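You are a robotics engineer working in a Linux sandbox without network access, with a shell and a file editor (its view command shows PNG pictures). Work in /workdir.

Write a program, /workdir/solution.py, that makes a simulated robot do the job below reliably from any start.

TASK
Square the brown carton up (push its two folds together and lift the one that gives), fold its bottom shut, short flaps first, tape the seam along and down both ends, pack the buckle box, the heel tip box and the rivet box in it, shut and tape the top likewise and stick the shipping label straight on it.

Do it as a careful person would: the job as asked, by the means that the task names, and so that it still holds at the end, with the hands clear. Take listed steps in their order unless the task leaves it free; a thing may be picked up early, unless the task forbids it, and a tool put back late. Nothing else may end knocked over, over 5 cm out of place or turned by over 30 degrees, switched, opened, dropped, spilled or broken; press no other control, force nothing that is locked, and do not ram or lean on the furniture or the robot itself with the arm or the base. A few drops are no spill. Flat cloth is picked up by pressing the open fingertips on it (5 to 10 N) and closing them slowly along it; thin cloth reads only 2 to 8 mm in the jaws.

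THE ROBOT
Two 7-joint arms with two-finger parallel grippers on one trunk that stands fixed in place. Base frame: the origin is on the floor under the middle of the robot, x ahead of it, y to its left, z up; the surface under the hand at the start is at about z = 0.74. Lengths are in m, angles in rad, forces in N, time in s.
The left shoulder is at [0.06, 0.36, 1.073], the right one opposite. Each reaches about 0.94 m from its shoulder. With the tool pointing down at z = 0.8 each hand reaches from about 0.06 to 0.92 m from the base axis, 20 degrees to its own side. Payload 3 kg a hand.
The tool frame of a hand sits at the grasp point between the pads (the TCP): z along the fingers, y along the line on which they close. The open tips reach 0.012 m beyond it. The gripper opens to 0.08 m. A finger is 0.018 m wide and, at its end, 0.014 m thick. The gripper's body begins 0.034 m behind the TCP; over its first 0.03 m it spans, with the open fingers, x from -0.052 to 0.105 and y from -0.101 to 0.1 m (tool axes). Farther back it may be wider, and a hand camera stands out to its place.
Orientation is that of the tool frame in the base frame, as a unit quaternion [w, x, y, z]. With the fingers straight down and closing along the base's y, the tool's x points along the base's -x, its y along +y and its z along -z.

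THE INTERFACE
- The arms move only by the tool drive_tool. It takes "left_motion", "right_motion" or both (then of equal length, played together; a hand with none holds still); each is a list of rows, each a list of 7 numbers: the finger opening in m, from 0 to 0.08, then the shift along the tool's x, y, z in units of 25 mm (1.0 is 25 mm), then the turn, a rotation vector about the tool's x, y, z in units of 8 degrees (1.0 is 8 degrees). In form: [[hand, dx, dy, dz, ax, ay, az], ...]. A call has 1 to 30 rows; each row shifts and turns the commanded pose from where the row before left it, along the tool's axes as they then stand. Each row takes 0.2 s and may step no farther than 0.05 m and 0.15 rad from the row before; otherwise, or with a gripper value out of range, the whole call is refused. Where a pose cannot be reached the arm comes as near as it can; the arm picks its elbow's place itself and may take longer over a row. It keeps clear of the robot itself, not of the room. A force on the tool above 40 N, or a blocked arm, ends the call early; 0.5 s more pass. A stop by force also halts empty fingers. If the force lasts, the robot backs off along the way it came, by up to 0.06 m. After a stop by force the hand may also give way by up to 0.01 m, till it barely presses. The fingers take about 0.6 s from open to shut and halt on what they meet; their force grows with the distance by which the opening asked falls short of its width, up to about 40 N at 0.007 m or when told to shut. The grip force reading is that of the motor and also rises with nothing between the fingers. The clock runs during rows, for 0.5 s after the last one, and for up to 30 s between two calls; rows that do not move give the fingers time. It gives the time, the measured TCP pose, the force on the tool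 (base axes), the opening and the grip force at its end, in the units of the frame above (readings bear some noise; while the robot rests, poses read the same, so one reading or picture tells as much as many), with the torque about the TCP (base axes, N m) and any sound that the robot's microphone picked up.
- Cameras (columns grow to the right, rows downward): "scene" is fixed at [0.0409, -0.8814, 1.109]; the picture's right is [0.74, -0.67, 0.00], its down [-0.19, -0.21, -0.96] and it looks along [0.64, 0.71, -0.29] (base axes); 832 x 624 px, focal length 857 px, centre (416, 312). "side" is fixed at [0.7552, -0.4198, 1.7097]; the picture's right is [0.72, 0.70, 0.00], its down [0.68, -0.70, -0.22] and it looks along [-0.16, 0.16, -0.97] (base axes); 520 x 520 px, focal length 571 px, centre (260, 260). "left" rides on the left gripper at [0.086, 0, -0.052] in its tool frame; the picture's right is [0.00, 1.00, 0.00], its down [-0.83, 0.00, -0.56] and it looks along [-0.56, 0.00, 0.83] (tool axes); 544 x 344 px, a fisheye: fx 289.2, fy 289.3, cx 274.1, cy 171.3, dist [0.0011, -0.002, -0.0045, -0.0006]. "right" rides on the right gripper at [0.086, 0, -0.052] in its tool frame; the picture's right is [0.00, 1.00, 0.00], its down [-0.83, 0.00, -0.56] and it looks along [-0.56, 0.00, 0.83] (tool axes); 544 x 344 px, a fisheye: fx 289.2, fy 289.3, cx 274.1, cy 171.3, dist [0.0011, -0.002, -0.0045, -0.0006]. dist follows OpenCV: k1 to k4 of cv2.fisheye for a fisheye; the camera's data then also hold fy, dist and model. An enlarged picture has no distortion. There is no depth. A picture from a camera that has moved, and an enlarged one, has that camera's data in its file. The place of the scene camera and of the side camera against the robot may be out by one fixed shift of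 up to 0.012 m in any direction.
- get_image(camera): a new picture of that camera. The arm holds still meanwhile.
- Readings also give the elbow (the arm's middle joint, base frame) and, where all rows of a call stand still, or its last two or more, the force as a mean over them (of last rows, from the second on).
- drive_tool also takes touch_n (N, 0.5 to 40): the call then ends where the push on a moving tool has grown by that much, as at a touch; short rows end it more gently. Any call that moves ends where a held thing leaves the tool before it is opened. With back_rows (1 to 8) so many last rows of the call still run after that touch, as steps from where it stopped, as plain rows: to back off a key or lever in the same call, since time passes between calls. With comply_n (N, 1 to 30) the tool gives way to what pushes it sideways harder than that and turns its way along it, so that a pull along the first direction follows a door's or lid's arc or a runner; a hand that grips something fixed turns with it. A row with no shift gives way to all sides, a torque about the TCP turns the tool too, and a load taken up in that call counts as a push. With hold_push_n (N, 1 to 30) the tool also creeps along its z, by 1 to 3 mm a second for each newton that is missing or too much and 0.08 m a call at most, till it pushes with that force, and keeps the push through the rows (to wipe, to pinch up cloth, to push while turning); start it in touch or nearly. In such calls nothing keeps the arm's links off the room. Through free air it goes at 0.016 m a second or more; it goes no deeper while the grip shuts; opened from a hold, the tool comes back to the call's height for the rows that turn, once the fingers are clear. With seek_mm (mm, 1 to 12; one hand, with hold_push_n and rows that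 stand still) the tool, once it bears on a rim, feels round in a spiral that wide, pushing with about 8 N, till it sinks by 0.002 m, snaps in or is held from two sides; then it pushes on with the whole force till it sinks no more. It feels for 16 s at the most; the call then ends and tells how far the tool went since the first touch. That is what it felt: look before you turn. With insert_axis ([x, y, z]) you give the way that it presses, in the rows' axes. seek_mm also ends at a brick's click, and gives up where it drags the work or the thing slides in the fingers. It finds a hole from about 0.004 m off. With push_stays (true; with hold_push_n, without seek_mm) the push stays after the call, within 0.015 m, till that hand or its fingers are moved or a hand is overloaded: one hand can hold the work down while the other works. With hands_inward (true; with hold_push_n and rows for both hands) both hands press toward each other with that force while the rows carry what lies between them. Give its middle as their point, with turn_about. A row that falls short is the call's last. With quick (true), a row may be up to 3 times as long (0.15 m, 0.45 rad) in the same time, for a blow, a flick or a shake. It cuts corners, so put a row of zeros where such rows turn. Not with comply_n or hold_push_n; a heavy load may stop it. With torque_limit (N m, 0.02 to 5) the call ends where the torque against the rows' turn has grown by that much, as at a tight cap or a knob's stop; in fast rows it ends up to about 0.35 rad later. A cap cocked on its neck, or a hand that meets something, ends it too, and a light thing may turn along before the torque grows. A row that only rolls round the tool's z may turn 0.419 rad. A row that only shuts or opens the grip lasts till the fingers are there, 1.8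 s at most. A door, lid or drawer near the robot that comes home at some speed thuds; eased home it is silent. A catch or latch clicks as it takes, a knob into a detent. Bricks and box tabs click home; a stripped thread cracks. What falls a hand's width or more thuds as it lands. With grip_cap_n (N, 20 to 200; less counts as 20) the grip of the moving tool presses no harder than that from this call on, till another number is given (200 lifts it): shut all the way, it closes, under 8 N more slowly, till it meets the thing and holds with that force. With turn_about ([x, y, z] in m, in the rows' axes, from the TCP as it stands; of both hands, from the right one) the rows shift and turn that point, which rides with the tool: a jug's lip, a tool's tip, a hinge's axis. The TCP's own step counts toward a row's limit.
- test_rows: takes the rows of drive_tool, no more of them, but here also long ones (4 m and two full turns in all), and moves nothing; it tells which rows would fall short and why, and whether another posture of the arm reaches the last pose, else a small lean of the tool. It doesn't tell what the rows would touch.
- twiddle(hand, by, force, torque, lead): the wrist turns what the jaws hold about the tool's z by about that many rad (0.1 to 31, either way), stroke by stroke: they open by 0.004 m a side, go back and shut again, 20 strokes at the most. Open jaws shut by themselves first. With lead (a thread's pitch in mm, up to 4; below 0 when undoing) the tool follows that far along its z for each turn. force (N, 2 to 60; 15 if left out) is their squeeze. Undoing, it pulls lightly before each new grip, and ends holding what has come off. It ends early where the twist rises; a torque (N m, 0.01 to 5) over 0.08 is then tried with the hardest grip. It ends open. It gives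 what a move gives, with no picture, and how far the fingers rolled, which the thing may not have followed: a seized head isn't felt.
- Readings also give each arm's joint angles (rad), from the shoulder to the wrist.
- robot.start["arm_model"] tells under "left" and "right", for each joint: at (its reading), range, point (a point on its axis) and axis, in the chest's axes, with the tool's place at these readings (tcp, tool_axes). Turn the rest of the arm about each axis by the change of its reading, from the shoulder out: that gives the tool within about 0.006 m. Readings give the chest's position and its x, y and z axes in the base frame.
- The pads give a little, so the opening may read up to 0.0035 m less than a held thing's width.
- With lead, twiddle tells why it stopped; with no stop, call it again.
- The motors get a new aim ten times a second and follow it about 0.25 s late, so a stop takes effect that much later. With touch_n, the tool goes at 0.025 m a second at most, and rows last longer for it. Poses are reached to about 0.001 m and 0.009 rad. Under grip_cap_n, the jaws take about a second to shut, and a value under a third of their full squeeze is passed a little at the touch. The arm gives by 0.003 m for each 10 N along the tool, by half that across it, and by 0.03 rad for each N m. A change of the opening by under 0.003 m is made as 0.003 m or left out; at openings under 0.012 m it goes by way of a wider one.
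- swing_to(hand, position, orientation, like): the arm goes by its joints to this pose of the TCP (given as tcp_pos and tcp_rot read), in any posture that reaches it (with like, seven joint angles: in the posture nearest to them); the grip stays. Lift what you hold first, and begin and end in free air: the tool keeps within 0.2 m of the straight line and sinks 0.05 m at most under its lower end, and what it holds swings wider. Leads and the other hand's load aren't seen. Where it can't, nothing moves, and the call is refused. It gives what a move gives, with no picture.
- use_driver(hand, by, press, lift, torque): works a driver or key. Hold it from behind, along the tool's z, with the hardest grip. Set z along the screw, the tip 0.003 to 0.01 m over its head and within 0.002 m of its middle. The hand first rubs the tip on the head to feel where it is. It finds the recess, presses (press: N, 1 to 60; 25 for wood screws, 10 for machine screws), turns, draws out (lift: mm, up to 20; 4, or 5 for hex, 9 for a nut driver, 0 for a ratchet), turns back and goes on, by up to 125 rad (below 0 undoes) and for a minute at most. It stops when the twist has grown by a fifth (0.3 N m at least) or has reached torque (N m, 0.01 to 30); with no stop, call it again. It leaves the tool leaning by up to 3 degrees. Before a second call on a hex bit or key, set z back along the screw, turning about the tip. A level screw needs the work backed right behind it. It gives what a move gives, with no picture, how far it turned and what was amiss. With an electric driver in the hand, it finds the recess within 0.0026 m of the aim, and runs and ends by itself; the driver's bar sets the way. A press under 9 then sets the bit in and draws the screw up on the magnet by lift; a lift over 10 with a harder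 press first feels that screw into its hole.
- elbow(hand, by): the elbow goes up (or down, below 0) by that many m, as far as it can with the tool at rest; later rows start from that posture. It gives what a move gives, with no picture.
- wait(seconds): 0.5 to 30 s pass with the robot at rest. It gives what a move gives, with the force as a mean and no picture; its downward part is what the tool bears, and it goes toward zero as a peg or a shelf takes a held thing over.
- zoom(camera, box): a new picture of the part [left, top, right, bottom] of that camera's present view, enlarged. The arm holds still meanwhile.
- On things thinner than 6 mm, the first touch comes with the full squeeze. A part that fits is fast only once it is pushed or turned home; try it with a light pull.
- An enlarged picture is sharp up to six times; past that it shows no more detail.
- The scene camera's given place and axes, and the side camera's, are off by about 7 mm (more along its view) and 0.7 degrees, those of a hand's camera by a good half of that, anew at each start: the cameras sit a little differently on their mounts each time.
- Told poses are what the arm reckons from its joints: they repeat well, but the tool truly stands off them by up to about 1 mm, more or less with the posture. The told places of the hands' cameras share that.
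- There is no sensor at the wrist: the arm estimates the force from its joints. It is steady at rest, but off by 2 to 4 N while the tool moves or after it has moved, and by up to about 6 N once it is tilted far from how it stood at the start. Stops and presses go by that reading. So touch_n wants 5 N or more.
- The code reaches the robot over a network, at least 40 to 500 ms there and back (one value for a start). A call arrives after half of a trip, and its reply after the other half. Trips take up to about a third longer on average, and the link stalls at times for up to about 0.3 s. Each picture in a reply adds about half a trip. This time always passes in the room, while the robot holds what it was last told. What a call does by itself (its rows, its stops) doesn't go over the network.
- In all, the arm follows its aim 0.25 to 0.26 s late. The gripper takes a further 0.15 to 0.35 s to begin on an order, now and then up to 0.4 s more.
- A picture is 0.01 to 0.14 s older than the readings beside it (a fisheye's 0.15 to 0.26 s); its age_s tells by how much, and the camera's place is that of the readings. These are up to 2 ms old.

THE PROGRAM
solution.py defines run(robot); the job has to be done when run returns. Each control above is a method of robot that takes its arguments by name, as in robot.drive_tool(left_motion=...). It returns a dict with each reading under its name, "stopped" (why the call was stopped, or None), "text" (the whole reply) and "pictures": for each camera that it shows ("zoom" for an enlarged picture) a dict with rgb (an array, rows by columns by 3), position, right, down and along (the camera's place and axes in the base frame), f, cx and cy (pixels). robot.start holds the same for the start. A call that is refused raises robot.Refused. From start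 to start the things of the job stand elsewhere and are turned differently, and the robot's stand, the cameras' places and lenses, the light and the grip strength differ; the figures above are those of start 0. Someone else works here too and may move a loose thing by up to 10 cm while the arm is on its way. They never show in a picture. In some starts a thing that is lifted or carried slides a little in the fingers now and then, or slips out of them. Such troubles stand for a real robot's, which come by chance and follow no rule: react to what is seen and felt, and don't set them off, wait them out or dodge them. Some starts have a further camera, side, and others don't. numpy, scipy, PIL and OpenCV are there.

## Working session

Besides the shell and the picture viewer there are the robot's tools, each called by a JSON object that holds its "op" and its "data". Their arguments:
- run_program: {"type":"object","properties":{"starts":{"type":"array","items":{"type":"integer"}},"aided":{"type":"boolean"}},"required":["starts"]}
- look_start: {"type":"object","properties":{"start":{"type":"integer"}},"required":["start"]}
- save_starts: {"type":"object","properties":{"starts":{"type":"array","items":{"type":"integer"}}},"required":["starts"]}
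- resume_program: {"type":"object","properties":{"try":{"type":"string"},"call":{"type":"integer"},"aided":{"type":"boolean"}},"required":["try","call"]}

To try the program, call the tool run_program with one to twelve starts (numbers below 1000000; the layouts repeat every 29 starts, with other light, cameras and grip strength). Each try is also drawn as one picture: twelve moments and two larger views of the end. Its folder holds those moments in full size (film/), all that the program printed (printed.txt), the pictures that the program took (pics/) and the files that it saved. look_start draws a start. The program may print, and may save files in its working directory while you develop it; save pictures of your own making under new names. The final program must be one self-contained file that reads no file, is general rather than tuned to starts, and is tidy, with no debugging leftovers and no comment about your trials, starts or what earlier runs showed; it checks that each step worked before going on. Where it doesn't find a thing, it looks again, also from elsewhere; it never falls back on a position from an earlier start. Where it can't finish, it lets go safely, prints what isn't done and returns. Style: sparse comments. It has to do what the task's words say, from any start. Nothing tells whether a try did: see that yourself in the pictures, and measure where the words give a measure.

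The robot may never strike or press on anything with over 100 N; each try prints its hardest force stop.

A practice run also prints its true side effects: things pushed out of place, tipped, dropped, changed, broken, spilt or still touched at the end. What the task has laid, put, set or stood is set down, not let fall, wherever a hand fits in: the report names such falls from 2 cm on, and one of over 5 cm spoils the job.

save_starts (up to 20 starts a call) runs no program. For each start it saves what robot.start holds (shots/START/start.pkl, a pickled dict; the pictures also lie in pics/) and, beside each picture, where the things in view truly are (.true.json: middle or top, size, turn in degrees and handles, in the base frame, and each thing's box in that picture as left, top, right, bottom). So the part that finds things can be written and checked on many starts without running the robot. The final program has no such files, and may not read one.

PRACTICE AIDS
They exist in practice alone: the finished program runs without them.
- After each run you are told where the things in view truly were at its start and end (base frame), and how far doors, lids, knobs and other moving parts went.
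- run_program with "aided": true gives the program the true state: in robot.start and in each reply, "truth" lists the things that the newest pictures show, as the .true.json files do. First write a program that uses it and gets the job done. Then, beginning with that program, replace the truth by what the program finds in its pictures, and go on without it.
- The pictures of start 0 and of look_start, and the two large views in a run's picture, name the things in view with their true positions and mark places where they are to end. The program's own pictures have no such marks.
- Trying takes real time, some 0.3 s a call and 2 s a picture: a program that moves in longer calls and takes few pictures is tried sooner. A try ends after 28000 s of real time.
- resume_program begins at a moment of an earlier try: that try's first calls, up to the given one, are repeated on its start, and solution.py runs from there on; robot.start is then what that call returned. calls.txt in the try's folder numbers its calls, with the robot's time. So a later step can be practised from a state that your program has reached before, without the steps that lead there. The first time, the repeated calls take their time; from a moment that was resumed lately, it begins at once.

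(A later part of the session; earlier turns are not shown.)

```bash
cd /workdir; cat src/e_job.py src/g_shut.py
```

```text
# ---------------------------------------------------------------- the job

class Job:
    def __init__(self, robot):
        self.robot = robot
        self.arms = Arms(robot)
        self.eyes = {hand: Eye() for hand in SIDE}
        self.level, self.lower, self.flaps = ON_FLAPS, 0, (0, 0)
        self.has_gun = False
        self.lifted_from = {}

    # ---- looking

    def view(self, hand, held=()):
        picture = self.robot.get_image(camera=hand)['pictures'][hand]
        return View(picture, self.eyes[hand], self.arms.width(hand), held)

    def look(self, **poses):
        with suppress(Short):
            self.arms.move(**{hand: [pose._replace(w=0.08), Pose(), Pose()] for hand, pose in poses.items()})
        self.arms.realign(poses, 0.0025, 0.02)
        return [self.view(hand) for hand in poses]

    def look_from_sides(self, target, azimuth=70, distance=0.35, pitch=50, hands=SIDE):
        """Views of a place from the left and the right. The arms are brought to their usual postures meanwhile."""
        self.rise(max(0.96, target[2] + 0.16), *hands)
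        views = self.look(**{h: kept_aside(h, view_of(h, target, distance, -SIDE[h] * azimuth, pitch), target[1])
                             for h in hands})
        for hand in hands:
            if self.arms.is_wound_up(hand):
                self.rise(1.18, hand)
                self.arms.swing(hand, self.parked(hand, height=1.18))
            self.arms.raise_elbow(hand)
            self.arms.realign([hand], 0.0025, 0.02)
        return views

    def rise(self, height, *hands):
        low = [h for h in hands or SIDE if self.arms.aim[h].p[2] < height - 0.01]
        if low:
            with suppress(Short):
                self.arms.move(**{h: Pose(at(self.arms.aim[h].p, height)) for h in low})

    def parked(self, hand, aside=0.33, height=1.08):
        return Pose(vec(0.47, max(self.place[1], -0.25) + aside * SIDE[hand], height), rot(Z, -45 * SIDE[hand]) @ DOWN)

    def survey(self):
        """Finds the table's edge and the things on it."""
        places = {'left': 0.1, 'right': -0.42}
        views = self.look(**{h: view_pose(vec(0.38, y, 1.2), 0, 70) for h, y in places.items()})
        self.edge = self.table_edge(views)
        for ahead, aside in ((0.07, 0), (0.11, 0.08), (0.03, -0.08)):
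            views += self.look(**{h: view_pose(vec(self.edge + ahead, y + aside, 1.2), 0, 58) for h, y in places.items()})
            middle = vec(self.edge + 0.2, -0.25, 0)
            guess = search(views, flat, tan, middle, 0.24, range(-180, 0, 10), 0.02)
            lying = calibrate(views, flat, brown, guess)
            tray = locate(views[::2], slab(TRAY, TABLE), tray_colour, middle + 0.35 * Y, 0.24, range(0, 180, 10))
            feeder = locate(views[::2], slab(FEEDER, TABLE), slate, tray.values + 0.17 * X, 0.22, range(-45, 45, 10))
            tape_gun = locate(views[1::2], gun, red, middle - 0.35 * Y, 0.24, range(-180, 180, 10))
            found = min(lying.match, tray.match, feeder.match, tape_gun.match) > 0.35
            if found and tray.match > 0.65:
                break
        if not found:
            raise Trouble('not all things of the job were found')
        self.place, self.tray, self.feeder, self.gun = lying.values, tray.values, feeder.values, tape_gun.values
        self.fixtures = np.vstack([rim(self.tray, np.array(TRAY) / 2), rim(self.feeder, (0.075, 0.06), (-0.015, 0))])

    @staticmethod
    def table_edge(views):
        xs = np.arange(0.2, 0.6, 0.002)
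        found = []
        for view in views:
            for y in view.place()[0][1] + np.arange(-0.2, 0.2, 0.01):
                uv = view.pixels(np.column_stack([xs, xs * 0 + y, xs * 0 + TABLE]))
                lit = (sample(view.light, uv) > -0.45) & view.shows(uv)
                lit = np.convolve(lit, np.ones(5), 'same') > 4.5
                if lit.any():
                    found.append(xs[np.argmax(lit) - 2])
        return np.median(found)

    def spot(self, deep, wide, overhang=0.0, least=0.525):
        """The place best reached by both arms that has this much free room to the front and to the sides."""
        place = vec(max(0.525, least, self.edge + deep - overhang), -0.17, 0)
        while room(self.fixtures, place, (deep, wide)) < 0:
            place[1] -= 0.005
        return place

    def level_reach(self):
        """How far ahead the carton must be for the level left hand to get behind it clear of the right shoulder."""
        return 0.405 + np.sqrt(max(0.205 ** 2 - (self.spot(0.13, 0.125)[1] - SHOULDER['right'][1]) ** 2, 0))

    def taping_spot(self):
        """Far enough from the right shoulder, or turned enough, for the gun to go down the near end."""
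        place = vec(max(np.clip(self.edge + 0.25, 0.567, 0.58), self.edge + 0.115), -0.17, 11)
        while room(self.fixtures, place, (0.2, 0.095)) < 0:
            place += vec(0, -0.005, -0.4 * (place[2] > 0))
        return place

    # ---- taking and leaving things

    def find(self, name, hand, near, shape, colour, yaws):
        """Seeks a loose thing with one hand's camera, from several sides if need be."""
        self.rise(0.98, hand)
        for azimuth, distance, reach in ((0, 0.33, 0.16), (-40, 0.38, 0.22), (40, 0.38, 0.22), (0, 0.48, 0.36)):
            azimuth += bearing(at(near, 0) - SHOULDER[hand]) / 2
            views = self.look(**{hand: view_of(hand, at(near, TABLE + 0.03), distance, azimuth, 62)})
            found = locate(views, shape, colour, near, reach, yaws)
            if found.match > 0.55 and (name not in BOXES or shows_box(views[0], name, shape(found.values)[0], found.values)):
                return found.values
        raise Trouble(f'the {name} was not found')

    def pick(self, name, hand, near, shape, colour, yaws, grip_of, force, width):
        """Looks at a thing from just above till it is seen to lie there, then grips it and lifts it a little."""
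        arms = self.arms
        place = self.find(name, hand, near, shape, colour, yaws)
        for _ in range(6):
            grip = grip_of(place)
            found = fit(self.look(**{hand: grip._replace(p=grip.p + Z * 0.13)}), shape, colour, place, (0.02, 0.02, 10), WIDE)
            if found.match < 0.55:
                place = self.find(name, hand, place, shape, colour, yaws)
                continue
            place, grip = found.values, grip_of(found.values)
            arms.one(hand, grip._replace(p=grip.p + Z * 0.03))
            if not arms.one(hand, grip._replace(step=0.005), touch_n=9) and abs(arms.pinch(hand, force) - width) < 0.005:
                self.lifted_from.setdefault(name, place)
                with suppress(Slipped):
                    arms.one(hand, Pose(grip.p + Z * 0.03, step=0.008))
                    return place
            arms.one(hand, Pose(w=0.08))
            self.rise(0.9, hand)
        raise Trouble(f'the {name} could not be gripped')

    def take_gun(self):
        self.gun = self.pick('tape gun', 'right', self.gun, gun, red, range(-180, 180, 10), gun_grip, 200, 0.022)
        self.has_gun = True

    def put_gun(self, place, height):
        arms = self.arms
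        grip = gun_grip(place)._replace(w=None)
        arms.one('right', grip._replace(p=grip.p + Z * height, step=0.03), Pose(grip.p + Z * 0.02, step=0.025))
        arms.one('right', grip._replace(step=0.004), touch_n=12)
        arms.one('right', Pose(w=0.06))
        self.gun, self.has_gun = place, False
        self.rise(0.98, 'right')

    def find_handle(self):
        """The free end of the gun's handle and the direction to its nose, however the gun lies."""
        self.rise(1.08)
        self.arms.one('left', self.parked('left', 0.55))
        for near in (self.gun, self.lifted_from['tape gun'], self.place + 0.2 * X, self.place + 0.2 * Y):
            for _ in range(3):
                near = at(near, TABLE + 0.03)
                ahead = bearing(near - SHOULDER['right']) / 2
                self.views = [self.look(right=view_of('right', near, 0.44, ahead + azimuth, pitch))[0]
                              for azimuth, pitch in ((-55, 58), (-15, 78), (15, 55), (55, 68))]
                reds = cloud(self.views, red, near)
                if len(reds) < 100:
                    break
                if span(reds.mean(0), near) < 0.12:
                    return handle_in(self.views, reds)
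                near = reds.mean(0)
        raise Trouble('the tape gun was not found')

    def come_down(self, pose, force):
        """Brings the right hand to a pose along its fingers, the last stretch feeling its way."""
        near = pose.p - pose.R[:, 2] * 0.05
        self.arms.one('right', pose._replace(p=at(near + unit(SHOULDER['right'] - near) * 0.04, 1.0)), Pose(near, step=0.025))
        self.arms.one('right', pose._replace(step=0.005), touch_n=force)

    def drag_gun(self, end, nose):
        """Draws the gun by its roll out of a place where the hand has no room for the handle."""
        arms, home = self.arms, self.lifted_from['tape gun']
        roll = end + nose * 0.17
        self.come_down(within_reach(roll + Z * 0.06, -Z, -X, 0.01), 6)
        arms.one('right', arms.shifted('right', Z * -0.06, step=0.005), touch_n=6)
        arms.bear(15, right=-Z)
        top = arms.aim['right'].p
        way = [vec(top[0], min(top[1], self.place[1] - 0.22), top[2]), at(home, top[2])]
        self.gun = home
        arms.one('right', *(Pose(point, step=0.012) for point in way))

    def grip_handle(self, point, nose):
        """Grips the handle so lightly that the gun can swing down. Returns whether the gun stood on edge."""
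        self.come_down(within_reach(at(point, max(point[2], TABLE + TIP + 0.003)), nose * nose[2] - Z, -nose, 0.07), 12)
        width = self.arms.pinch('right', 20)
        if not 0.015 < width < 0.04:
            raise Trouble('the handle was missed')
        return width > 0.03

    def fetch_gun(self, end, nose):
        """Carries the gun to its place. One that stood on edge is set down so that it tips onto a side."""
        arms, home = self.arms, self.lifted_from['tape gun']
        on_edge = self.grip_handle(end + nose * 0.055, nose)
        right_of_carton = end[1] + max(0.3 * nose[1], 0) + 0.12 < self.place[1]
        high = 0.94 if right_of_carton else 1.1
        ahead, self.gun = heading(home[2]), home
        down = Pose(at(home, GUN_LEVEL + 0.026 * on_edge) + rot(Z, home[2]) @ (BUTT + 0.058 * X),
                    rot(ahead, 40 * on_edge) @ tool(-Z, -ahead), step=0.008)
        arms.one('right', Pose(at(arms.aim['right'].p, high) + at(nose, 0) * 0.05, step=0.02),
                 Pose(at(down.p, high), down.R, step=0.025, about=-0.08 * X), Pose(at(down.p, 0.92), step=0.02))
        arms.one('right', down, touch_n=14)
        arms.one('right', Pose(w=0.08), *STILL)

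    def flip_gun(self, end, nose):
        """Lets a gun that lies hub down hang from its handle's end, and lays it over its nose onto the other side."""
        arms = self.arms
        if self.grip_handle(end + nose * 0.022, nose):
            arms.one('right', Pose(w=0.07))
            return self.fetch_gun(end, nose)
        middle, ahead = at(end + nose * 0.15, TABLE), heading(bearing(nose) + 70)
        way = ((0.04, 0.3), (-0.08, 0.27), (-0.14, 0.243), (-0.187, 0.2), (-0.187, 0.06), (-0.187, 0.031))
        arms.one('right', Pose(middle + Z * 0.32, step=0.015), Pose(R=tool(-Z, ahead)), Pose(R=tool(ahead - Z, ahead)),
                 *(Pose(middle + ahead * forth + Z * up, step=0.012) for forth, up in way))
        arms.one('right', Pose(w=0.06))

    def return_gun(self):
        """Sees to it that the gun lies hub up where it was first taken from, also after a fall."""
        home = self.lifted_from.get('tape gun')
        for tries in range(0 if home is None else 12):
            end, nose = self.find_handle()
            self.gun = at(end - rot(Z, bearing(nose)) @ BUTT, bearing(nose))
            found = fit(self.views, gun, red, self.gun, (0.02, 0.02, 10), WIDE)
            hub_up = found.match > 0.6
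            if hub_up:
                self.gun = found.values
            off = max(span(self.gun, home) / 0.025, abs(wrap(self.gun[2] - home[2])) / 15)
            grip = end + nose * 0.055
            cramped = grip[0] > self.edge + 0.35 or room(grip[None, :2], self.place, (LONG, SHORT)) < 0.12
            if hub_up and off < 1:
                return
            if cramped and tries % 3 < 2:
                self.attempt(self.drag_gun, end, nose)
            else:
                self.attempt(self.flip_gun if off < 3 and not hub_up else self.fetch_gun, end, nose)
        if home is not None:
            raise Trouble('the tape gun is not back in its place')

    def attempt(self, step, *arguments):
        """Runs a step whose outcome is looked at next; if it goes wrong, the hands let go first. Tells if it ran through."""
        try:
            step(*arguments)
        except Trouble as trouble:
            print('Trying again:', trouble)
            self.let_go()
            return False
        return True

    def let_go(self):
        """Puts the gun back, sets down whatever else is held, opens the fingers and lifts the hands clear."""
        arms = self.arms
        if self.has_gun and arms.holds('right'):
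            with suppress(Trouble):
                arms.one('right', arms.shifted('right', Z * 0.1, step=0.015))
                self.release('left')
                arms.one('left', self.parked('left'))
                self.put_gun(self.lifted_from['tape gun'], 0.2)
        if self.has_gun:
            self.gun, self.has_gun = at(arms.aim['right'].p, self.gun[2]), False
        for hand in filter(arms.holds, SIDE):
            with suppress(Trouble):
                arms.one(hand, Pose(at(arms.aim[hand].p, TABLE + 0.025), step=0.005), touch_n=7)
        self.release(*SIDE)

    def release(self, *hands):
        arms = self.arms
        arms.move(**{hand: Pose(w=min(arms.width(hand) + 0.02, 0.08)) for hand in hands})
        with suppress(Short):
            arms.move(**{hand: arms.shifted(hand, arms.aim[hand].R[:, 2] * -0.03, step=0.01) for hand in hands})
        self.rise(1.05, *hands)

    # ---- folding

    def fit_carton(self, views):
        """Fits the standing carton, first as it should be, then anywhere near and with its flaps at other stages."""
        shape = standing(self.level, self.lower)
        fits = [fit(views, shape, brown, vec(*self.place, 90, *self.flaps * 2), CARTON_SPREAD, WIDE)]
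        for flaps in (self.flaps, (0, 0), (0, 65), (40, 85), (90, 90)):
            if max(f.match for f in fits) > 0.75:
                break
            guess = search(views, shape, brown, vec(*self.place, 90, *flaps * 2), 0.14, np.arange(-45, 135, 10), 0.02)
            fits.append(fit(views, shape, brown, guess, CARTON_SPREAD, WIDE))
        return max(fits, key=lambda f: f.match)

    def find_carton(self, hands=SIDE):
        for azimuth, distance in ((70, 0.36), (35, 0.42), (100, 0.4)):
            self.views = self.look_from_sides(at(self.place, self.level + 0.02), azimuth, distance, hands=hands)
            found = self.fit_carton(self.views)
            if found.match > 0.6:
                self.place = found.values[:3]
                return Carton(found.values, self.level)
        raise Trouble('the carton was not found')

    def turn_carton(self, box, goal):
        """Slides the carton to a place and turns it on the way, by one of its long flaps."""
        arms = self.arms
        out, angle = -box.across, box.long_flaps[0]
        hold = Pose(box.hinge('long', out) + Z * 0.053 - out * 0.03 * sin(angle), tool(-Z, -box.along), 0.03 + 0.05 * abs(sin(angle)))
        arms.move(left=self.parked('left'), right=hold._replace(p=hold.p + Z * 0.09))
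        arms.one('right', hold._replace(step=0.02))
        if arms.pinch('right', 200) < 0.001:
            raise Trouble('the flap was missed')
        start = at(box.middle, box.yaw)
        between = np.linspace(start, goal, 3 + int(abs(goal[2] - box.yaw) / 12))[1:-1]
        way = [start, *(cleared(self.fixtures, place, (LONG, SHORT), 0.02) for place in between), goal]
        arms.one('right', *(carried(hold, box.middle, at(place, self.level + 0.002), rot(Z, place[2] - box.yaw), 0.007)
                            for place in way))
        arms.one('right', Pose(w=0.03))
        self.place = goal

    def fold_short_flaps(self, box):
        """Both hands fold the short flaps well past level, so that they spring back less."""
        arms = self.arms
        outs = {hand: box.along * side for hand, side in SIDE.items()}

        def way(hand, angles):
            return [on_short_flap(box, outs[hand], angle) for angle in angles]

        def near(hand):
            pose = on_short_flap(box, outs[hand], 0, 0.04)
            return [pose._replace(p=pose.p + Z * 0.08), on_short_flap(box, outs[hand], 0, 0.015)]

        arms.both(near)
        arms.both(lambda hand: way(hand, steps(-10, 115, 4.3)))
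        self.flaps = (0, 65)
        arms.wait(8)
        arms.both(lambda hand: way(hand, steps(115, 50, 6)))
        arms.both(lambda hand: arms.shifted(hand, Z * 0.08 + outs[hand] * 0.1))

    def fold_long_flaps(self, box):
        """The right hand keeps the short flaps down till the left has the first long flap over them."""
        arms = self.arms
        along, across = box.along, box.across
        hinge = box.hinge('long', across)
        hold = Pose(hinge + Z * 0.055 - along * 0.097, tool(along, Z), 0.03)
        press = Pose(box.point(0, -0.04, HINGE['short'] + 0.011), tool(-Z, -across), 0.08)

        def rolled(angle):
            return carried(hold, hinge, hinge, rot(along, angle), 0.004)

        arms.move(left=[hold._replace(p=hold.p - along * 0.04 + across * 0.05 + Z * 0.12), Pose(hold.p - along * 0.04)],
                  right=press._replace(p=press.p + Z * 0.13))
        arms.one('right', Pose(press.p + Z * 0.045), press._replace(step=0.006))
        arms.one('left', hold._replace(step=0.01))
        if arms.pinch('left', 40) < 0.001:
            raise Trouble('the flap was missed')
        arms.one('left', rolled(40))
        arms.one('right', Pose(press.p + Z * 0.04, step=0.01), Pose(press.p + Z * 0.13))
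        arms.one('left', rolled(68))
        near = on_long_flap(box, -across, 0, 0.04)
        arms.one('right', near._replace(p=near.p + Z * 0.08), on_long_flap(box, -across, 0, 0.015),
                 *(on_long_flap(box, -across, angle) for angle in steps(-10, 90, 3)))
        self.flaps = (40, 85)
        arms.wait(3)
        arms.one('right', *(on_long_flap(box, -across, angle) for angle in steps(90, 40, 5)))
        arms.one('right', arms.shifted('right', Z * 0.1 - across * 0.15))
        arms.one('left', rolled(40), Pose(w=0.025), Pose(), Pose())
        arms.one('left', arms.shifted('left', flap_axes(across, 40)[0] * 0.04 - along * 0.01, step=0.01))
        arms.one('left', arms.shifted('left', Z * 0.1))

    def fold_flaps(self):
        """Does whatever the carton still needs till its long flaps lean over the short ones."""
        for _ in range(10):
            box = self.find_carton()
            if min(box.long_flaps) > 28:
                return box
            if min(box.short_flaps) > 45:
                step, goal = self.fold_long_flaps, self.taping_spot()
                ready = span(self.place, goal) < 0.008 and abs(box.yaw - goal[2]) < 3
            else:
                step, goal = self.fold_short_flaps, self.spot(0.09, 0.125) + 90 * Z
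                ready = span(self.place, goal) < 0.1 and abs(box.yaw - goal[2]) < 8
            if ready:
                self.attempt(step, box)
            else:
                self.attempt(self.turn_carton, box, goal)
        raise Trouble('the flaps would not fold')

    # ---- taping

    def hold_shut(self, box):
        arms = self.arms
        first = on_both_long_flaps(box, 30)
        arms.move(left=first._replace(p=first.p + Z * 0.05), right=self.parked('right'))
        arms.one('left', first._replace(p=first.p + Z * 0.02), *(on_both_long_flaps(box, a) for a in steps(30, 90, 5)),
                 on_both_long_flaps(box, 90, 0.006)._replace(step=0.003))
        arms.bear(12, left=-Z)

    def tape_once(self, box):
        self.hold_shut(box)
        self.take_gun()
        self.arms.bear(16, left=-Z)
        Taping(self.arms, box).run()
        self.flaps = (90, 90)
        self.put_gun(self.lifted_from['tape gun'], 0.2)

    def is_taped(self, box):
        """Whether tape, told from the card beside it by its tint, runs along the seam and down both ends."""
        near, far = (box.point(end * (LONG + BOARD), 0, TOP) for end in (-1, 1))
        views = self.look(left=view_of('left', near, 0.34, box.yaw - 58, 48), right=view_of('right', far, 0.36, box.yaw + 120, 48))

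        def taped(view, point, run):
            def tint(aside):
                patch = [point + box.across * (aside + u) + run * v for u in (-0.003, 0, 0.003) for v in (-0.003, 0, 0.003)]
                return vec(view.mean(view.warm, patch), view.mean(view.sunny, patch))
            return min(np.abs(tint(0.011 * side) - tint(0.045 * side)).sum() for side in (-1, 1)) > 0.04

        seam = [any(taped(view, box.point(u, 0, TOP), box.along) for view in views) for u in np.linspace(-0.09, 0.09, 10)]
        tabs = [np.mean([taped(view, end - Z * down, Z) for down in (0.014, 0.022, 0.03, 0.038)]) > 0.7
                for view, end in zip(views, (near, far))]
        return all(seam + tabs)

    def tape_shut(self):
        for done in range(7):
            box = self.fold_flaps()
            if min(box.long_flaps) > 72 and self.is_taped(box):
                return
            if done < 6 and not self.attempt(self.tape_once, box):
                self.return_gun()
        raise Trouble('the tape would not stick')
```

```bash
cd /workdir; cat src/f_square.py src/h_pack.py
```

```text
    # ---- squaring up

    def find_tube(self, expected):
        """Finds the carton while it lies, flat or opened, with its yaw such that it opens by its right fold."""
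        for azimuth, distance, turn in ((55, 0.4, 40), (25, 0.45, 90), (85, 0.42, 90)):
            views = self.look_from_sides(at(self.place, TABLE + 0.03), azimuth, distance, 55)
            fits = []
            for opening in sorted((2, 30, 60, 90), key=lambda angle: abs(angle - expected)):
                guess = search(views, tube, brown, vec(*self.place, opening), 0.14,
                               self.place[2] + np.arange(-turn, turn + 1, 10), 0.02)
                fits.append(fit(views, tube, brown, guess, (0.05, 0.05, 20, 1 if opening == 2 else 20), WIDE))
                if fits[-1].match > 0.8:
                    break
            best = max(fits, key=lambda f: f.match)
            if best.match > 0.5:
                self.place = best.values[:3].copy()
                if best.values[3] < 12:
                    self.place[2] = max(self.place[2] + vec(0, 180), key=lambda yaw: self.slits(views, yaw))
                self.place[2] = wrap(self.place[2] + 90) - 90
                return best.values[3]
        raise Trouble('the carton was not found')

    def slits(self, views, yaw):
        """How dark it is where the slits between the flat's upper flaps would be at a yaw."""
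        across = np.concatenate([np.linspace(0.06, 0.11, 8), -np.linspace(0.06, 0.11, 8)])
        grid = np.array([[[u, v, 0] for u in np.linspace(-0.04, -0.02, 21)] for v in across])
        points = at(self.place, TABLE + 0.0125) + grid @ rot(Z, yaw).T
        lights = [sample(view.light, view.pixels(points)) for view in views]
        return sum(np.median(np.median(light, axis=1) - light.min(1)) for light in lights)

    def drag_flat(self, goal):
        """Slides the flat to a place under the right fingertips, clear of the other things. Circling eases its turn."""
        start = self.place
        turn = np.clip(goal[2] - start[2], -100, 100)
        goal = vec(*goal[:2], start[2] + turn)
        things = np.vstack([self.fixtures, gun_rim(self.gun)])
        height = TABLE + 0.008 + TIP
        first = rot(Z, -turn / 2) @ DOWN
        way = []
        for k, f in enumerate(np.linspace(0, 1, 13 + int(abs(turn) / 2))[1:]):
            sway = min(0.009, abs(turn) / 2000, (1 - f) * 0.1)
            place = cleared(things, start + (goal - start) * vec(min(1, 2 * f), min(1, 2 * f), f), FLAT, 0.011 + sway)
            way.append(Pose(at(place, height) + heading(60 * k) * sway, rot(Z, turn * f) @ first, step=0.016))
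        self.arms.move(left=self.parked('left'), right=Pose(at(start, 0.95), first, 0.08))
        self.arms.one('right', Pose(at(start, height + 0.035)), Pose(at(start, height + 0.01), step=0.008), Pose(at(start, height), step=0.002))
        self.arms.one('right', *way, Pose(way[-1].p + Z * 0.02, step=0.01))
        self.place = goal

    def make_room(self, goal):
        """Moves the gun aside if it is in the way of the flat's place."""
        aside = self.gun.copy()
        while room(gun_rim(aside), goal, FLAT + (0.09, -0.01)) < 0:
            aside[1] -= 0.01
        if span(aside, self.gun) > 0:
            self.take_gun()
            self.put_gun(aside - Y * 0.01, 0.03)
            self.find_tube(0)

    def lay_flat_ready(self, goal):
        """Brings the flat to where both folds can be reached."""
        for _ in range(8):
            if not self.attempt(self.make_room, goal):
                self.return_gun()
            elif span(self.place, goal) < 0.012 and abs(self.place[2] - goal[2]) < 4:
                return
            else:
                self.attempt(self.drag_flat, goal)
            self.find_tube(0)
        raise Trouble('the flat carton would not slide into place')

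    def calibrate_eyes(self):
        for _ in range(3):
            target = at(self.place, TABLE)
            views = [view for azimuth in (25, 115, 70) for view in self.look_from_sides(target, azimuth, 0.36, 56)]
            found = calibrate(views, flat, brown, self.place)
            if found.match > 0.8:
                self.place = found.values
                return
            self.find_tube(0)
        raise Trouble('the views of the carton do not agree')

    def open_tube(self, start):
        """Pushes the two folds together and lifts the right one; the base slides away from the things on the left."""
        arms, right = self.arms, heading(self.place[2])
        left_fold = at(self.place, TABLE) - right * (LONG + SHORT * cos(start))

        def folds(angle, push, lift=0.0, step=0.005):
            base = left_fold + right * 1.6 * SHORT * (cos(start) - cos(angle))
            lean = np.clip(angle - 45, 5, 33)
            upper = base + right * 2 * (LONG + SHORT * cos(angle)) + Z * (BOARD + 2 * SHORT * sin(angle) + lift)
            lower = base + Z * (np.interp(angle, (12, 25, 50, 65), (0.0014, 0.0028, 0.003, 0.005)) + 0.018 * sin(lean))
            return {'left': edge_on(lower + right * push, -right, lean, 0.04, 1, step),
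                    'right': edge_on(upper - right * push, right, 15, 0.04, -1, step)}

        apart = folds(start, -0.008, -0.002 if start < 12 else 0)
        arms.both(lambda h: [apart[h]._replace(p=apart[h].p + Z * up, step=step)
                             for up, step in ((0.2, 0.048), (0.02, 0.048), (0, 0.006), (0, 0.006))])
        sag = {hand: arms.lag(hand)[2] * Z for hand in SIDE}

        def follow(pairs):
            arms.both(lambda h: [pair[h]._replace(p=pair[h].p + sag[h]) for pair in pairs])

        if start < 12:
            follow([folds(start, push, lift, 0.002) for push, lift in ((-0.004, -0.0015), (0.009, -0.001), (0.012, 0.002), (0.013, 0.01))]
                   + [folds(12, 0.01), folds(20, 0.007)])
            if (arms.force('right') - arms.force('left')) @ right / 2 < 5:
                raise Trouble('the folds were missed')
        else:
            follow([folds(start, 0.005, 0, 0.002)])
        follow([folds(angle, np.interp(angle, (30, 60), (0.005, 0.003)), np.interp(angle, (65, 80), (0, -0.005)))
                for angle in steps(max(start, 20), max(start, 79) + 1, 10)])
        arms.bear(16, right=-Z)
        self.place[:2] = (left_fold + right * (1.6 * SHORT * (cos(start) - cos(80)) + LONG + 0.002))[:2]
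        self.overfold()

    def overfold(self):
        """Leans the opened carton well past square, so that it springs back to square."""
        arms, right = self.arms, heading(self.place[2])
        base = at(self.place, TABLE + BOARD) + right * LONG

        def at_fold(angle, press):
            return edge_on(base + (2 * SHORT - press) * (right * cos(angle) + Z * sin(angle)), right, 15, 0.04, -1, 0.008)

        press = (at_fold(80, 0).p - arms.aim['right'].p)[2]
        arms.move(left=[arms.shifted('left', Z * 0.01 - right * 0.012, step=0.005), arms.shifted('left', Z * 0.2 - right * 0.1)],
                  right=[at_fold(84, press), at_fold(90, press)])
        arms.one('right', *(at_fold(a, np.interp(a, (100, 130), (press, 0.001))) for a in steps(90, 133, 7)))
        arms.wait(8)
        arms.one('right', *(at_fold(a, -0.004) for a in (120, 105, 90, 75)))
        arms.one('right', arms.shifted('right', Z * 0.05 + right * 0.03))

    def release_folds(self):
        """Lets the carton spring back before the hands rise, or they would carry it along."""
        arms, right = self.arms, heading(self.place[2])
        arms.move(left=arms.shifted('left', Z * 0.002 - right * 0.003), right=arms.shifted('right', right * 0.06 + Z * 0.01, step=0.006))
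        arms.one('right', arms.shifted('right', right * 0.03 + Z * 0.1))
        self.let_go()

    def square_up(self):
        goal = self.spot(FLAT[1] + 0.012, FLAT[0] + 0.047, 0.02, self.level_reach() - 0.01) - 90 * Z
        opening = self.find_tube(0)
        calibrated = False
        for _ in range(8):
            if opening > 80:
                return
            if opening < 12:
                self.lay_flat_ready(goal)
                if not calibrated:
                    self.calibrate_eyes()
                    calibrated = True
            elif self.place[1] < goal[1] - 0.04:
                self.attempt(self.push_tube, goal[1] - self.place[1], opening)
                opening = self.find_tube(opening)
                continue
            try:
                self.open_tube(2 if opening < 12 else opening)
            except Trouble as trouble:
                print('Trying again:', trouble)
                self.release_folds()
            opening = self.find_tube(90)
        raise Trouble('the carton would not open')

    # ---- turning the carton

    def push_tube(self, by, opening):
        arms, right = self.arms, heading(self.place[2])
        wall = at(self.place, TABLE + 2 * SHORT * sin(opening) - 0.015) + right * (LONG + BOARD + SHORT * abs(cos(opening)))
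        arms.move(left=self.parked('left'), right=edge_on(wall + right * 0.025 + Z * 0.1, right, 10, 0.06))
        arms.one('right', edge_on(wall + right * 0.025, right, 10, 0.06), edge_on(wall - right * by, right, 10, 0.06, step=0.012))
        arms.one('right', arms.shifted('right', right * 0.02))
        self.place[:2] -= right[:2] * by

    def upend(self, hold, middle, turns, goal):
        """Pinches a flap of the lying carton with the left hand, lifts it, turns it and stands it at a goal."""
        hold = hold._replace(R=rot(Z, -np.clip(bearing(hold.R[:, 2]), 0, 10)) @ hold.R)
        arms, back = self.arms, hold.R[:, 2] * -0.04
        arms.move(left=Pose(hold.p + back + Y * 0.15 + Z * 0.13, tool(-back, Z), 0.04), right=self.parked('right', 0.4))
        arms.one('left', hold._replace(p=hold.p + back + Z * 0.09), Pose(hold.p + back), hold._replace(step=0.012))
        if arms.pinch('left', 30) < 0.001:
            raise Trouble('the flap was missed')
        high = max(goal[2] + 0.09, 0.93)
        arms.one('left', carried(hold, middle, at(middle, high), np.eye(3), 0.015),
                 *(carried(hold, middle, at(goal, high), turn) for turn in turns),
                 carried(hold, middle, goal + Z * 0.012, turns[-1], 0.02))
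        self.place = vec(*goal[:2], 90)
        arms.one('left', carried(hold, middle, goal - Z * 0.002, turns[-1], 0.004), touch_n=8)
        arms.one('left', Pose(w=0.03))

    def lift_tube(self):
        """Lifts the opened carton by the upper flap of its bottom and stands it on the other end."""
        goal = at(self.spot(0.09, 0.125), ON_FLAPS)
        opening = self.find_tube(90)
        if self.place[1] < goal[1] - 0.05:
            self.push_tube(goal[1] - 0.02 - self.place[1], opening)
            opening = self.find_tube(90)
        right, ahead = heading(self.place[2]), heading(self.place[2] + 90)
        middle = at(self.place, TABLE + BOARD + SHORT * sin(opening))
        hold = Pose(middle - ahead * 0.1 + right * SHORT * cos(opening) + Z * (SHORT * sin(opening) + BOARD / 2),
                    tool(ahead, right), 0.04)
        upright = tool(-Z, Y) @ hold.R.T
        self.upend(hold, middle, [rot(Z, -90) @ upright, upright], goal)

    def stand_up(self):
        for _ in range(4):
            lying = self.place
            self.attempt(self.lift_tube)
            if self.posture(lying=(tube, [*lying, 90]), upright=(standing(ON_FLAPS), [*self.place, 90, 0, 0, 0, 0])) == 'upright':
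                return
            self.square_up()
        raise Trouble('the carton could not be stood up')

    def posture(self, **postures):
        """Tells which of several postures, each a shape and its likely values, the carton has come to rest in."""
        for azimuth, distance in ((70, 0.4), (35, 0.44), (100, 0.42)):
            views = self.look_from_sides(at(self.place, TABLE + 0.12), azimuth, distance)
            fits = {}
            for name, (shape, guess) in postures.items():
                guess = search(views, shape, brown, vec(*guess), 0.16, guess[2] + np.arange(-50, 51, 10), 0.02)
                fits[name] = fit(views, shape, brown, guess, (0.05, 0.05, 20, 8, 8, 8, 8, 8)[:len(guess)], WIDE)
            name = max(fits, key=lambda name: fits[name].match)
            if fits[name].match > 0.6:
                self.place = fits[name].values[:3]
                return name
        raise Trouble('the carton lies in a way that it cannot be taken from')

    def tip_onto_end(self, box):
        """Clamps the carton between both hands and stands it on its far short wall, its open top to the robot."""
        arms = self.arms
        place = self.spot(0.13, 0.1, 0.04, self.level_reach())
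        start, goal = box.point(-0.065, 0, 0.02), at(place, ON_END + 0.065) + X * 0.02

        def follow(*clamps):
            arms.both(lambda hand: [on_long_wall(hand, *clamp) for clamp in clamps])

        follow(*((start + Z * up, box.yaw, -45, gap, step) for up, gap, step in
                 ((0.14, 0.06, 0.048), (0.05, 0.025, 0.048), (0, 0.025, 0.048), (0, -0.002, 0.005))))
        arms.bear(9, **{hand: -box.across * side for hand, side in SIDE.items()})
        gap = (arms.aim['left'].p - arms.aim['right'].p) @ box.across / 2 - (SHORT + BOARD + TIP)
        follow((start + Z * 0.02, box.yaw, -45, gap, 0.006),
               *((at(start + (goal - start) * f, 0.96 + 0.02 * f), box.yaw * (1 - f), 90 * f - 45, gap, 0.01)
                 for f in np.linspace(0, 1, 5)),
               (goal + Z * 0.012, 0, 45, gap, 0.015), (goal, 0, 45, gap, 0.004), (goal, 0, 45, 0.025, 0.006),
               (goal + Z * 0.1, 0, 45, 0.06), *((goal + Z * 0.12, 0, roll, 0.06) for roll in steps(45, -45, 25)))
        self.place = place

    def stand_upright(self):
        middle, ahead = at(self.place, ON_END), heading(self.place[2])
        hold = Pose(middle - ahead * 0.096 + Z * (LONG + BOARD / 2), tool(ahead, np.cross(Z, ahead)), 0.04)
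        self.upend(hold, middle, [DOWN @ hold.R.T], at(self.spot(0.13, 0.195, 0.04), ON_BOTTOM))

    def turn_over(self):
        posture = 'bottom_up'
        for _ in range(8):
            if posture == 'bottom_up':
                self.attempt(self.tip_onto_end, self.find_carton())
            else:
                self.attempt(self.stand_upright)
            x, y = self.place[:2]
            posture = self.posture(bottom_up=(standing(ON_FLAPS), [x, y, 0, 90, 90, 90, 90, 90]), on_end=(on_end, [x, y, 0]),
                                   upright=(standing(ON_BOTTOM, 90), [x, y, 90, 90, 0, 0, 0, 0]))
            if posture == 'upright':
                self.level, self.lower, self.flaps = ON_BOTTOM, 90, (0, 0)
                return
        raise Trouble('the carton could not be turned over')

    # ---- packing

    def box_shape(self, size):
        def shape(values):
            on_tray = room(np.array([values[:2]]), self.tray, np.array(TRAY[:2]) / 2) < 0
            return slab(size, TABLE + TRAY[2] * on_tray)(values)
        return shape

    def box_grip(self, hand, size, place):
        """Grips a box across its top, the camera on the side that suits the wrist, leaning clear of the feeder."""
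        middle = bearing(at(place, 0) - SHOULDER[hand]) - 20 * SIDE[hand]
        R = rot(Z, middle + wrap(place[2] - middle, 180)) @ DOWN
        p = at(place, self.box_shape(size)(place)[0][:, 2].max() - 0.003)
        if room(rim(self.feeder, (0.075, 0.06), (-0.015, 0)), vec(*place[:2], place[2]), (0.021, 0.102)) < 0.012:
            toward = R[:, 1] * np.sign(R[:, 1] @ (at(self.feeder, 0) - p))
            R, p = rot(np.cross(toward, Z), 7) @ R, at(p, max(p[2], LABEL_LEVEL - 0.035))
        return Pose(p, R, min(size[1] + 0.03, 0.08))

    def release_pose(self, hand, box, offset):
        """As low in the carton as the hand goes between the flaps, leaning toward the shoulder where reach asks it."""
        above = first_reached(hand, [Pose(box.point(offset, 0, HINGE['long'] + FLAP + 0.061 + 0.075 * sin(lean)),
                                          rot(box.across, lean * SIDE[hand]) @ tool(-Z, box.across))
                                     for lean in range(0, 31, 3)])
        return above._replace(p=above.p - Z * 0.09)

    def put_in(self, name, offset):
        arms, size = self.arms, BOXES[name]
        hand, idle = ('left', 'right') if self.place[1] > -0.25 else ('right', 'left')
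        self.rise(1.0)
        arms.one(idle, self.parked(idle, 0.4 if idle == 'right' else 0.7))
        self.pick(name, hand, self.tray, self.box_shape(size), box_colour(name), range(0, 180, 10),
                  lambda place: self.box_grip(hand, size, place), 20, size[1])
        arms.one(hand, Pose(at(arms.aim[hand].p, 0.99), step=0.03))
        for _ in range(3):
            low = self.release_pose(hand, Carton(vec(*self.place, 90, 0, 0, 0, 0), self.level), offset)
            arms.one(hand, low._replace(p=low.p + Z * 0.1, step=0.03), Pose())
            view = self.view(hand, [block(Z * size[2] / 2, np.array(size) / 2 + 0.008)])
            found = fit([view], standing(self.level, self.lower), brown, vec(*self.place, 90, 0, 0, 0, 0), CARTON_SPREAD, WIDE)
            if found.match > 0.72 and span(found.values, self.place) < 0.008:
                break
            arms.one(hand, self.parked(hand, 0.4))
            self.find_carton([idle])
            arms.one(idle, self.parked(idle, 0.4 if idle == 'right' else 0.7))
        arms.one(hand, low._replace(step=0.015))
        arms.one(hand, Pose(w=arms.width(hand) + 0.008))
        arms.one(hand, Pose(low.p + Z * 0.1))

    def filled(self):
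        """The share of the carton's floor that is covered by boxes."""
        box = self.find_carton()
        self.arms.one('left', self.parked('left'))
        view, = self.look(right=view_of('right', box.point(), 0.3, box.yaw - 90, 85))
        floor = [box.point(u, v, -0.01) for u in np.linspace(-0.1, 0.1, 60) for v in np.linspace(-0.07, 0.07, 40)]
        return view.mean(goods(view), floor)

    def pack(self):
        share = self.filled()
        for name, offset in zip(BOXES, (0.0, 0.056, -0.056)):
            enough = share + 0.035
            for _ in range(4):
                self.attempt(self.put_in, name, offset)
                share = self.filled()
                if share > enough:
                    break
            else:
                raise Trouble(f'the {name} could not be packed')

    # ---- labelling

    def find_label(self):
        shape = slab(LABEL, LABEL_LEVEL)
        near = self.feeder - heading(self.feeder[2]) * 0.038
        self.rise(0.98, 'left')
        for azimuth, distance in ((0, 0.22), (-25, 0.26), (25, 0.26)):
            views = self.look(left=view_of('left', at(near, LABEL_LEVEL), distance, near[2] + azimuth, 50))
            found = locate(views, shape, paper, near, 0.04, near[2] + np.arange(-15, 16, 5), 0.005)
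            if found.match > 0.5:
                return found.values
        return None

    def take_label(self, place):
        arms, ahead = self.arms, heading(place[2])
        tip = at(place, LABEL_LEVEL) - ahead * (LABEL[0] / 2 - 0.01)
        arms.one('left', label_grip(tip - ahead * 0.04 + Z * 0.1, ahead, 40, 0.03), label_grip(tip - ahead * 0.04, ahead, 40),
                 label_grip(tip, ahead, 40, step=0.008))
        arms.pinch('left', 20)
        arms.one('left', label_grip(tip - ahead * 0.01 + Z * 0.02, ahead, 40, step=0.005),
                 label_grip(tip - ahead * 0.05 + Z * 0.15, ahead, 40, step=0.015))

    def lay_label(self, box):
        """Lowers the label on the left long flap, free end first. The upper finger pins it before the lower one leaves."""
        arms, along, across = self.arms, box.along, box.across
        middle = box.point(0, 0.039, TOP)
        end, free = middle + along * LABEL[0] / 2, LABEL[0] - 0.011
        above = first_reached('left', [Pose(middle + Z * 0.04, rot(along, -lean) @ tool(-Z, across)) for lean in range(0, 25, 4)])
        lean = rotvec(above.R @ tool(-Z, across).T)

        def held(angle, up=0.0, step=0.004):
            tip = end + free * (Z * sin(angle) - along * cos(angle)) + Z * up
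            return label_grip(tip, along, np.interp(angle, (10, 46), (52, 40)), step=step)

        def straddling(f):
            R, opening = turned(lean * f) @ label_grip(end, along, 52 + 38 * f).R, 0.012 + 0.04 * f
            return Pose(end - along * free + Z * 0.013 + R @ vec(0, opening / 2, -TIP), R, opening, 0.006)

        arms.one('left', held(46, 0.06, 0.025), held(46, 0.006, 0.01), held(46, -0.001, 0.002), *map(held, steps(46, 10, 3)))
        arms.one('left', Pose(w=0.012))
        arms.one('left', *map(straddling, np.linspace(0, 1, 8)))
        arms.one('left', arms.shifted('left', Z * -0.012, step=0.004))
        arms.bear(9, left=-Z)
        arms.one('left', Pose(w=0.075), Pose(), arms.shifted('left', Z * 0.03, step=0.006))
        for opening in (0.025, 0.06):
            arms.one('left', above._replace(w=opening), *STILL, Pose(middle + Z * 0.0125, step=0.006))
            arms.bear(9, left=-Z)
            arms.one('left', above._replace(step=0.01))

    def stick_label(self):
        self.arms.one('right', self.parked('right'))
        for _ in range(4):
            place = self.find_label()
            if place is None:
                break
            self.attempt(self.move_label, place)
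            box = self.find_carton()
            found = locate(self.views, slab(LABEL, box.point(up=TOP)[2]), bare,
                           box.point(0, 0.039), 0.04, box.yaw + np.arange(-20, 21, 5), 0.005)
            if found.match > 0.6:
                if abs(found.values[2] - box.yaw) > 6:
                    raise Trouble('the label sits askew')
                return
        raise Trouble('the label is neither on the carton nor in its feeder')

    def move_label(self, place):
        self.take_label(place)
        self.lay_label(self.find_carton(['right']))

    # ---- going through it

    def stages(self):
        return [('finding the things', self.survey), ('squaring the carton up', self.square_up),
                ('standing it bottom up', self.stand_up), ('folding the bottom', self.fold_flaps),
                ('taping the bottom', self.tape_shut), ('turning it over', self.turn_over), ('packing', self.pack),
                ('folding the top', self.fold_flaps), ('taping the top', self.tape_shut), ('labelling', self.stick_label),
                ('putting the tape gun back', self.return_gun)]


def run(robot):
    job = Job(robot)
    stages = job.stages()
    try:
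        while stages:
            stages[0][1]()
            stages.pop(0)
    except (Trouble, robot.Refused) as trouble:
        print(f'Stopped: {trouble}. Not done:', ', '.join(name for name, _ in stages))
        for ending in (job.let_go, job.return_gun):
            with suppress(Trouble, robot.Refused):
                ending()
```

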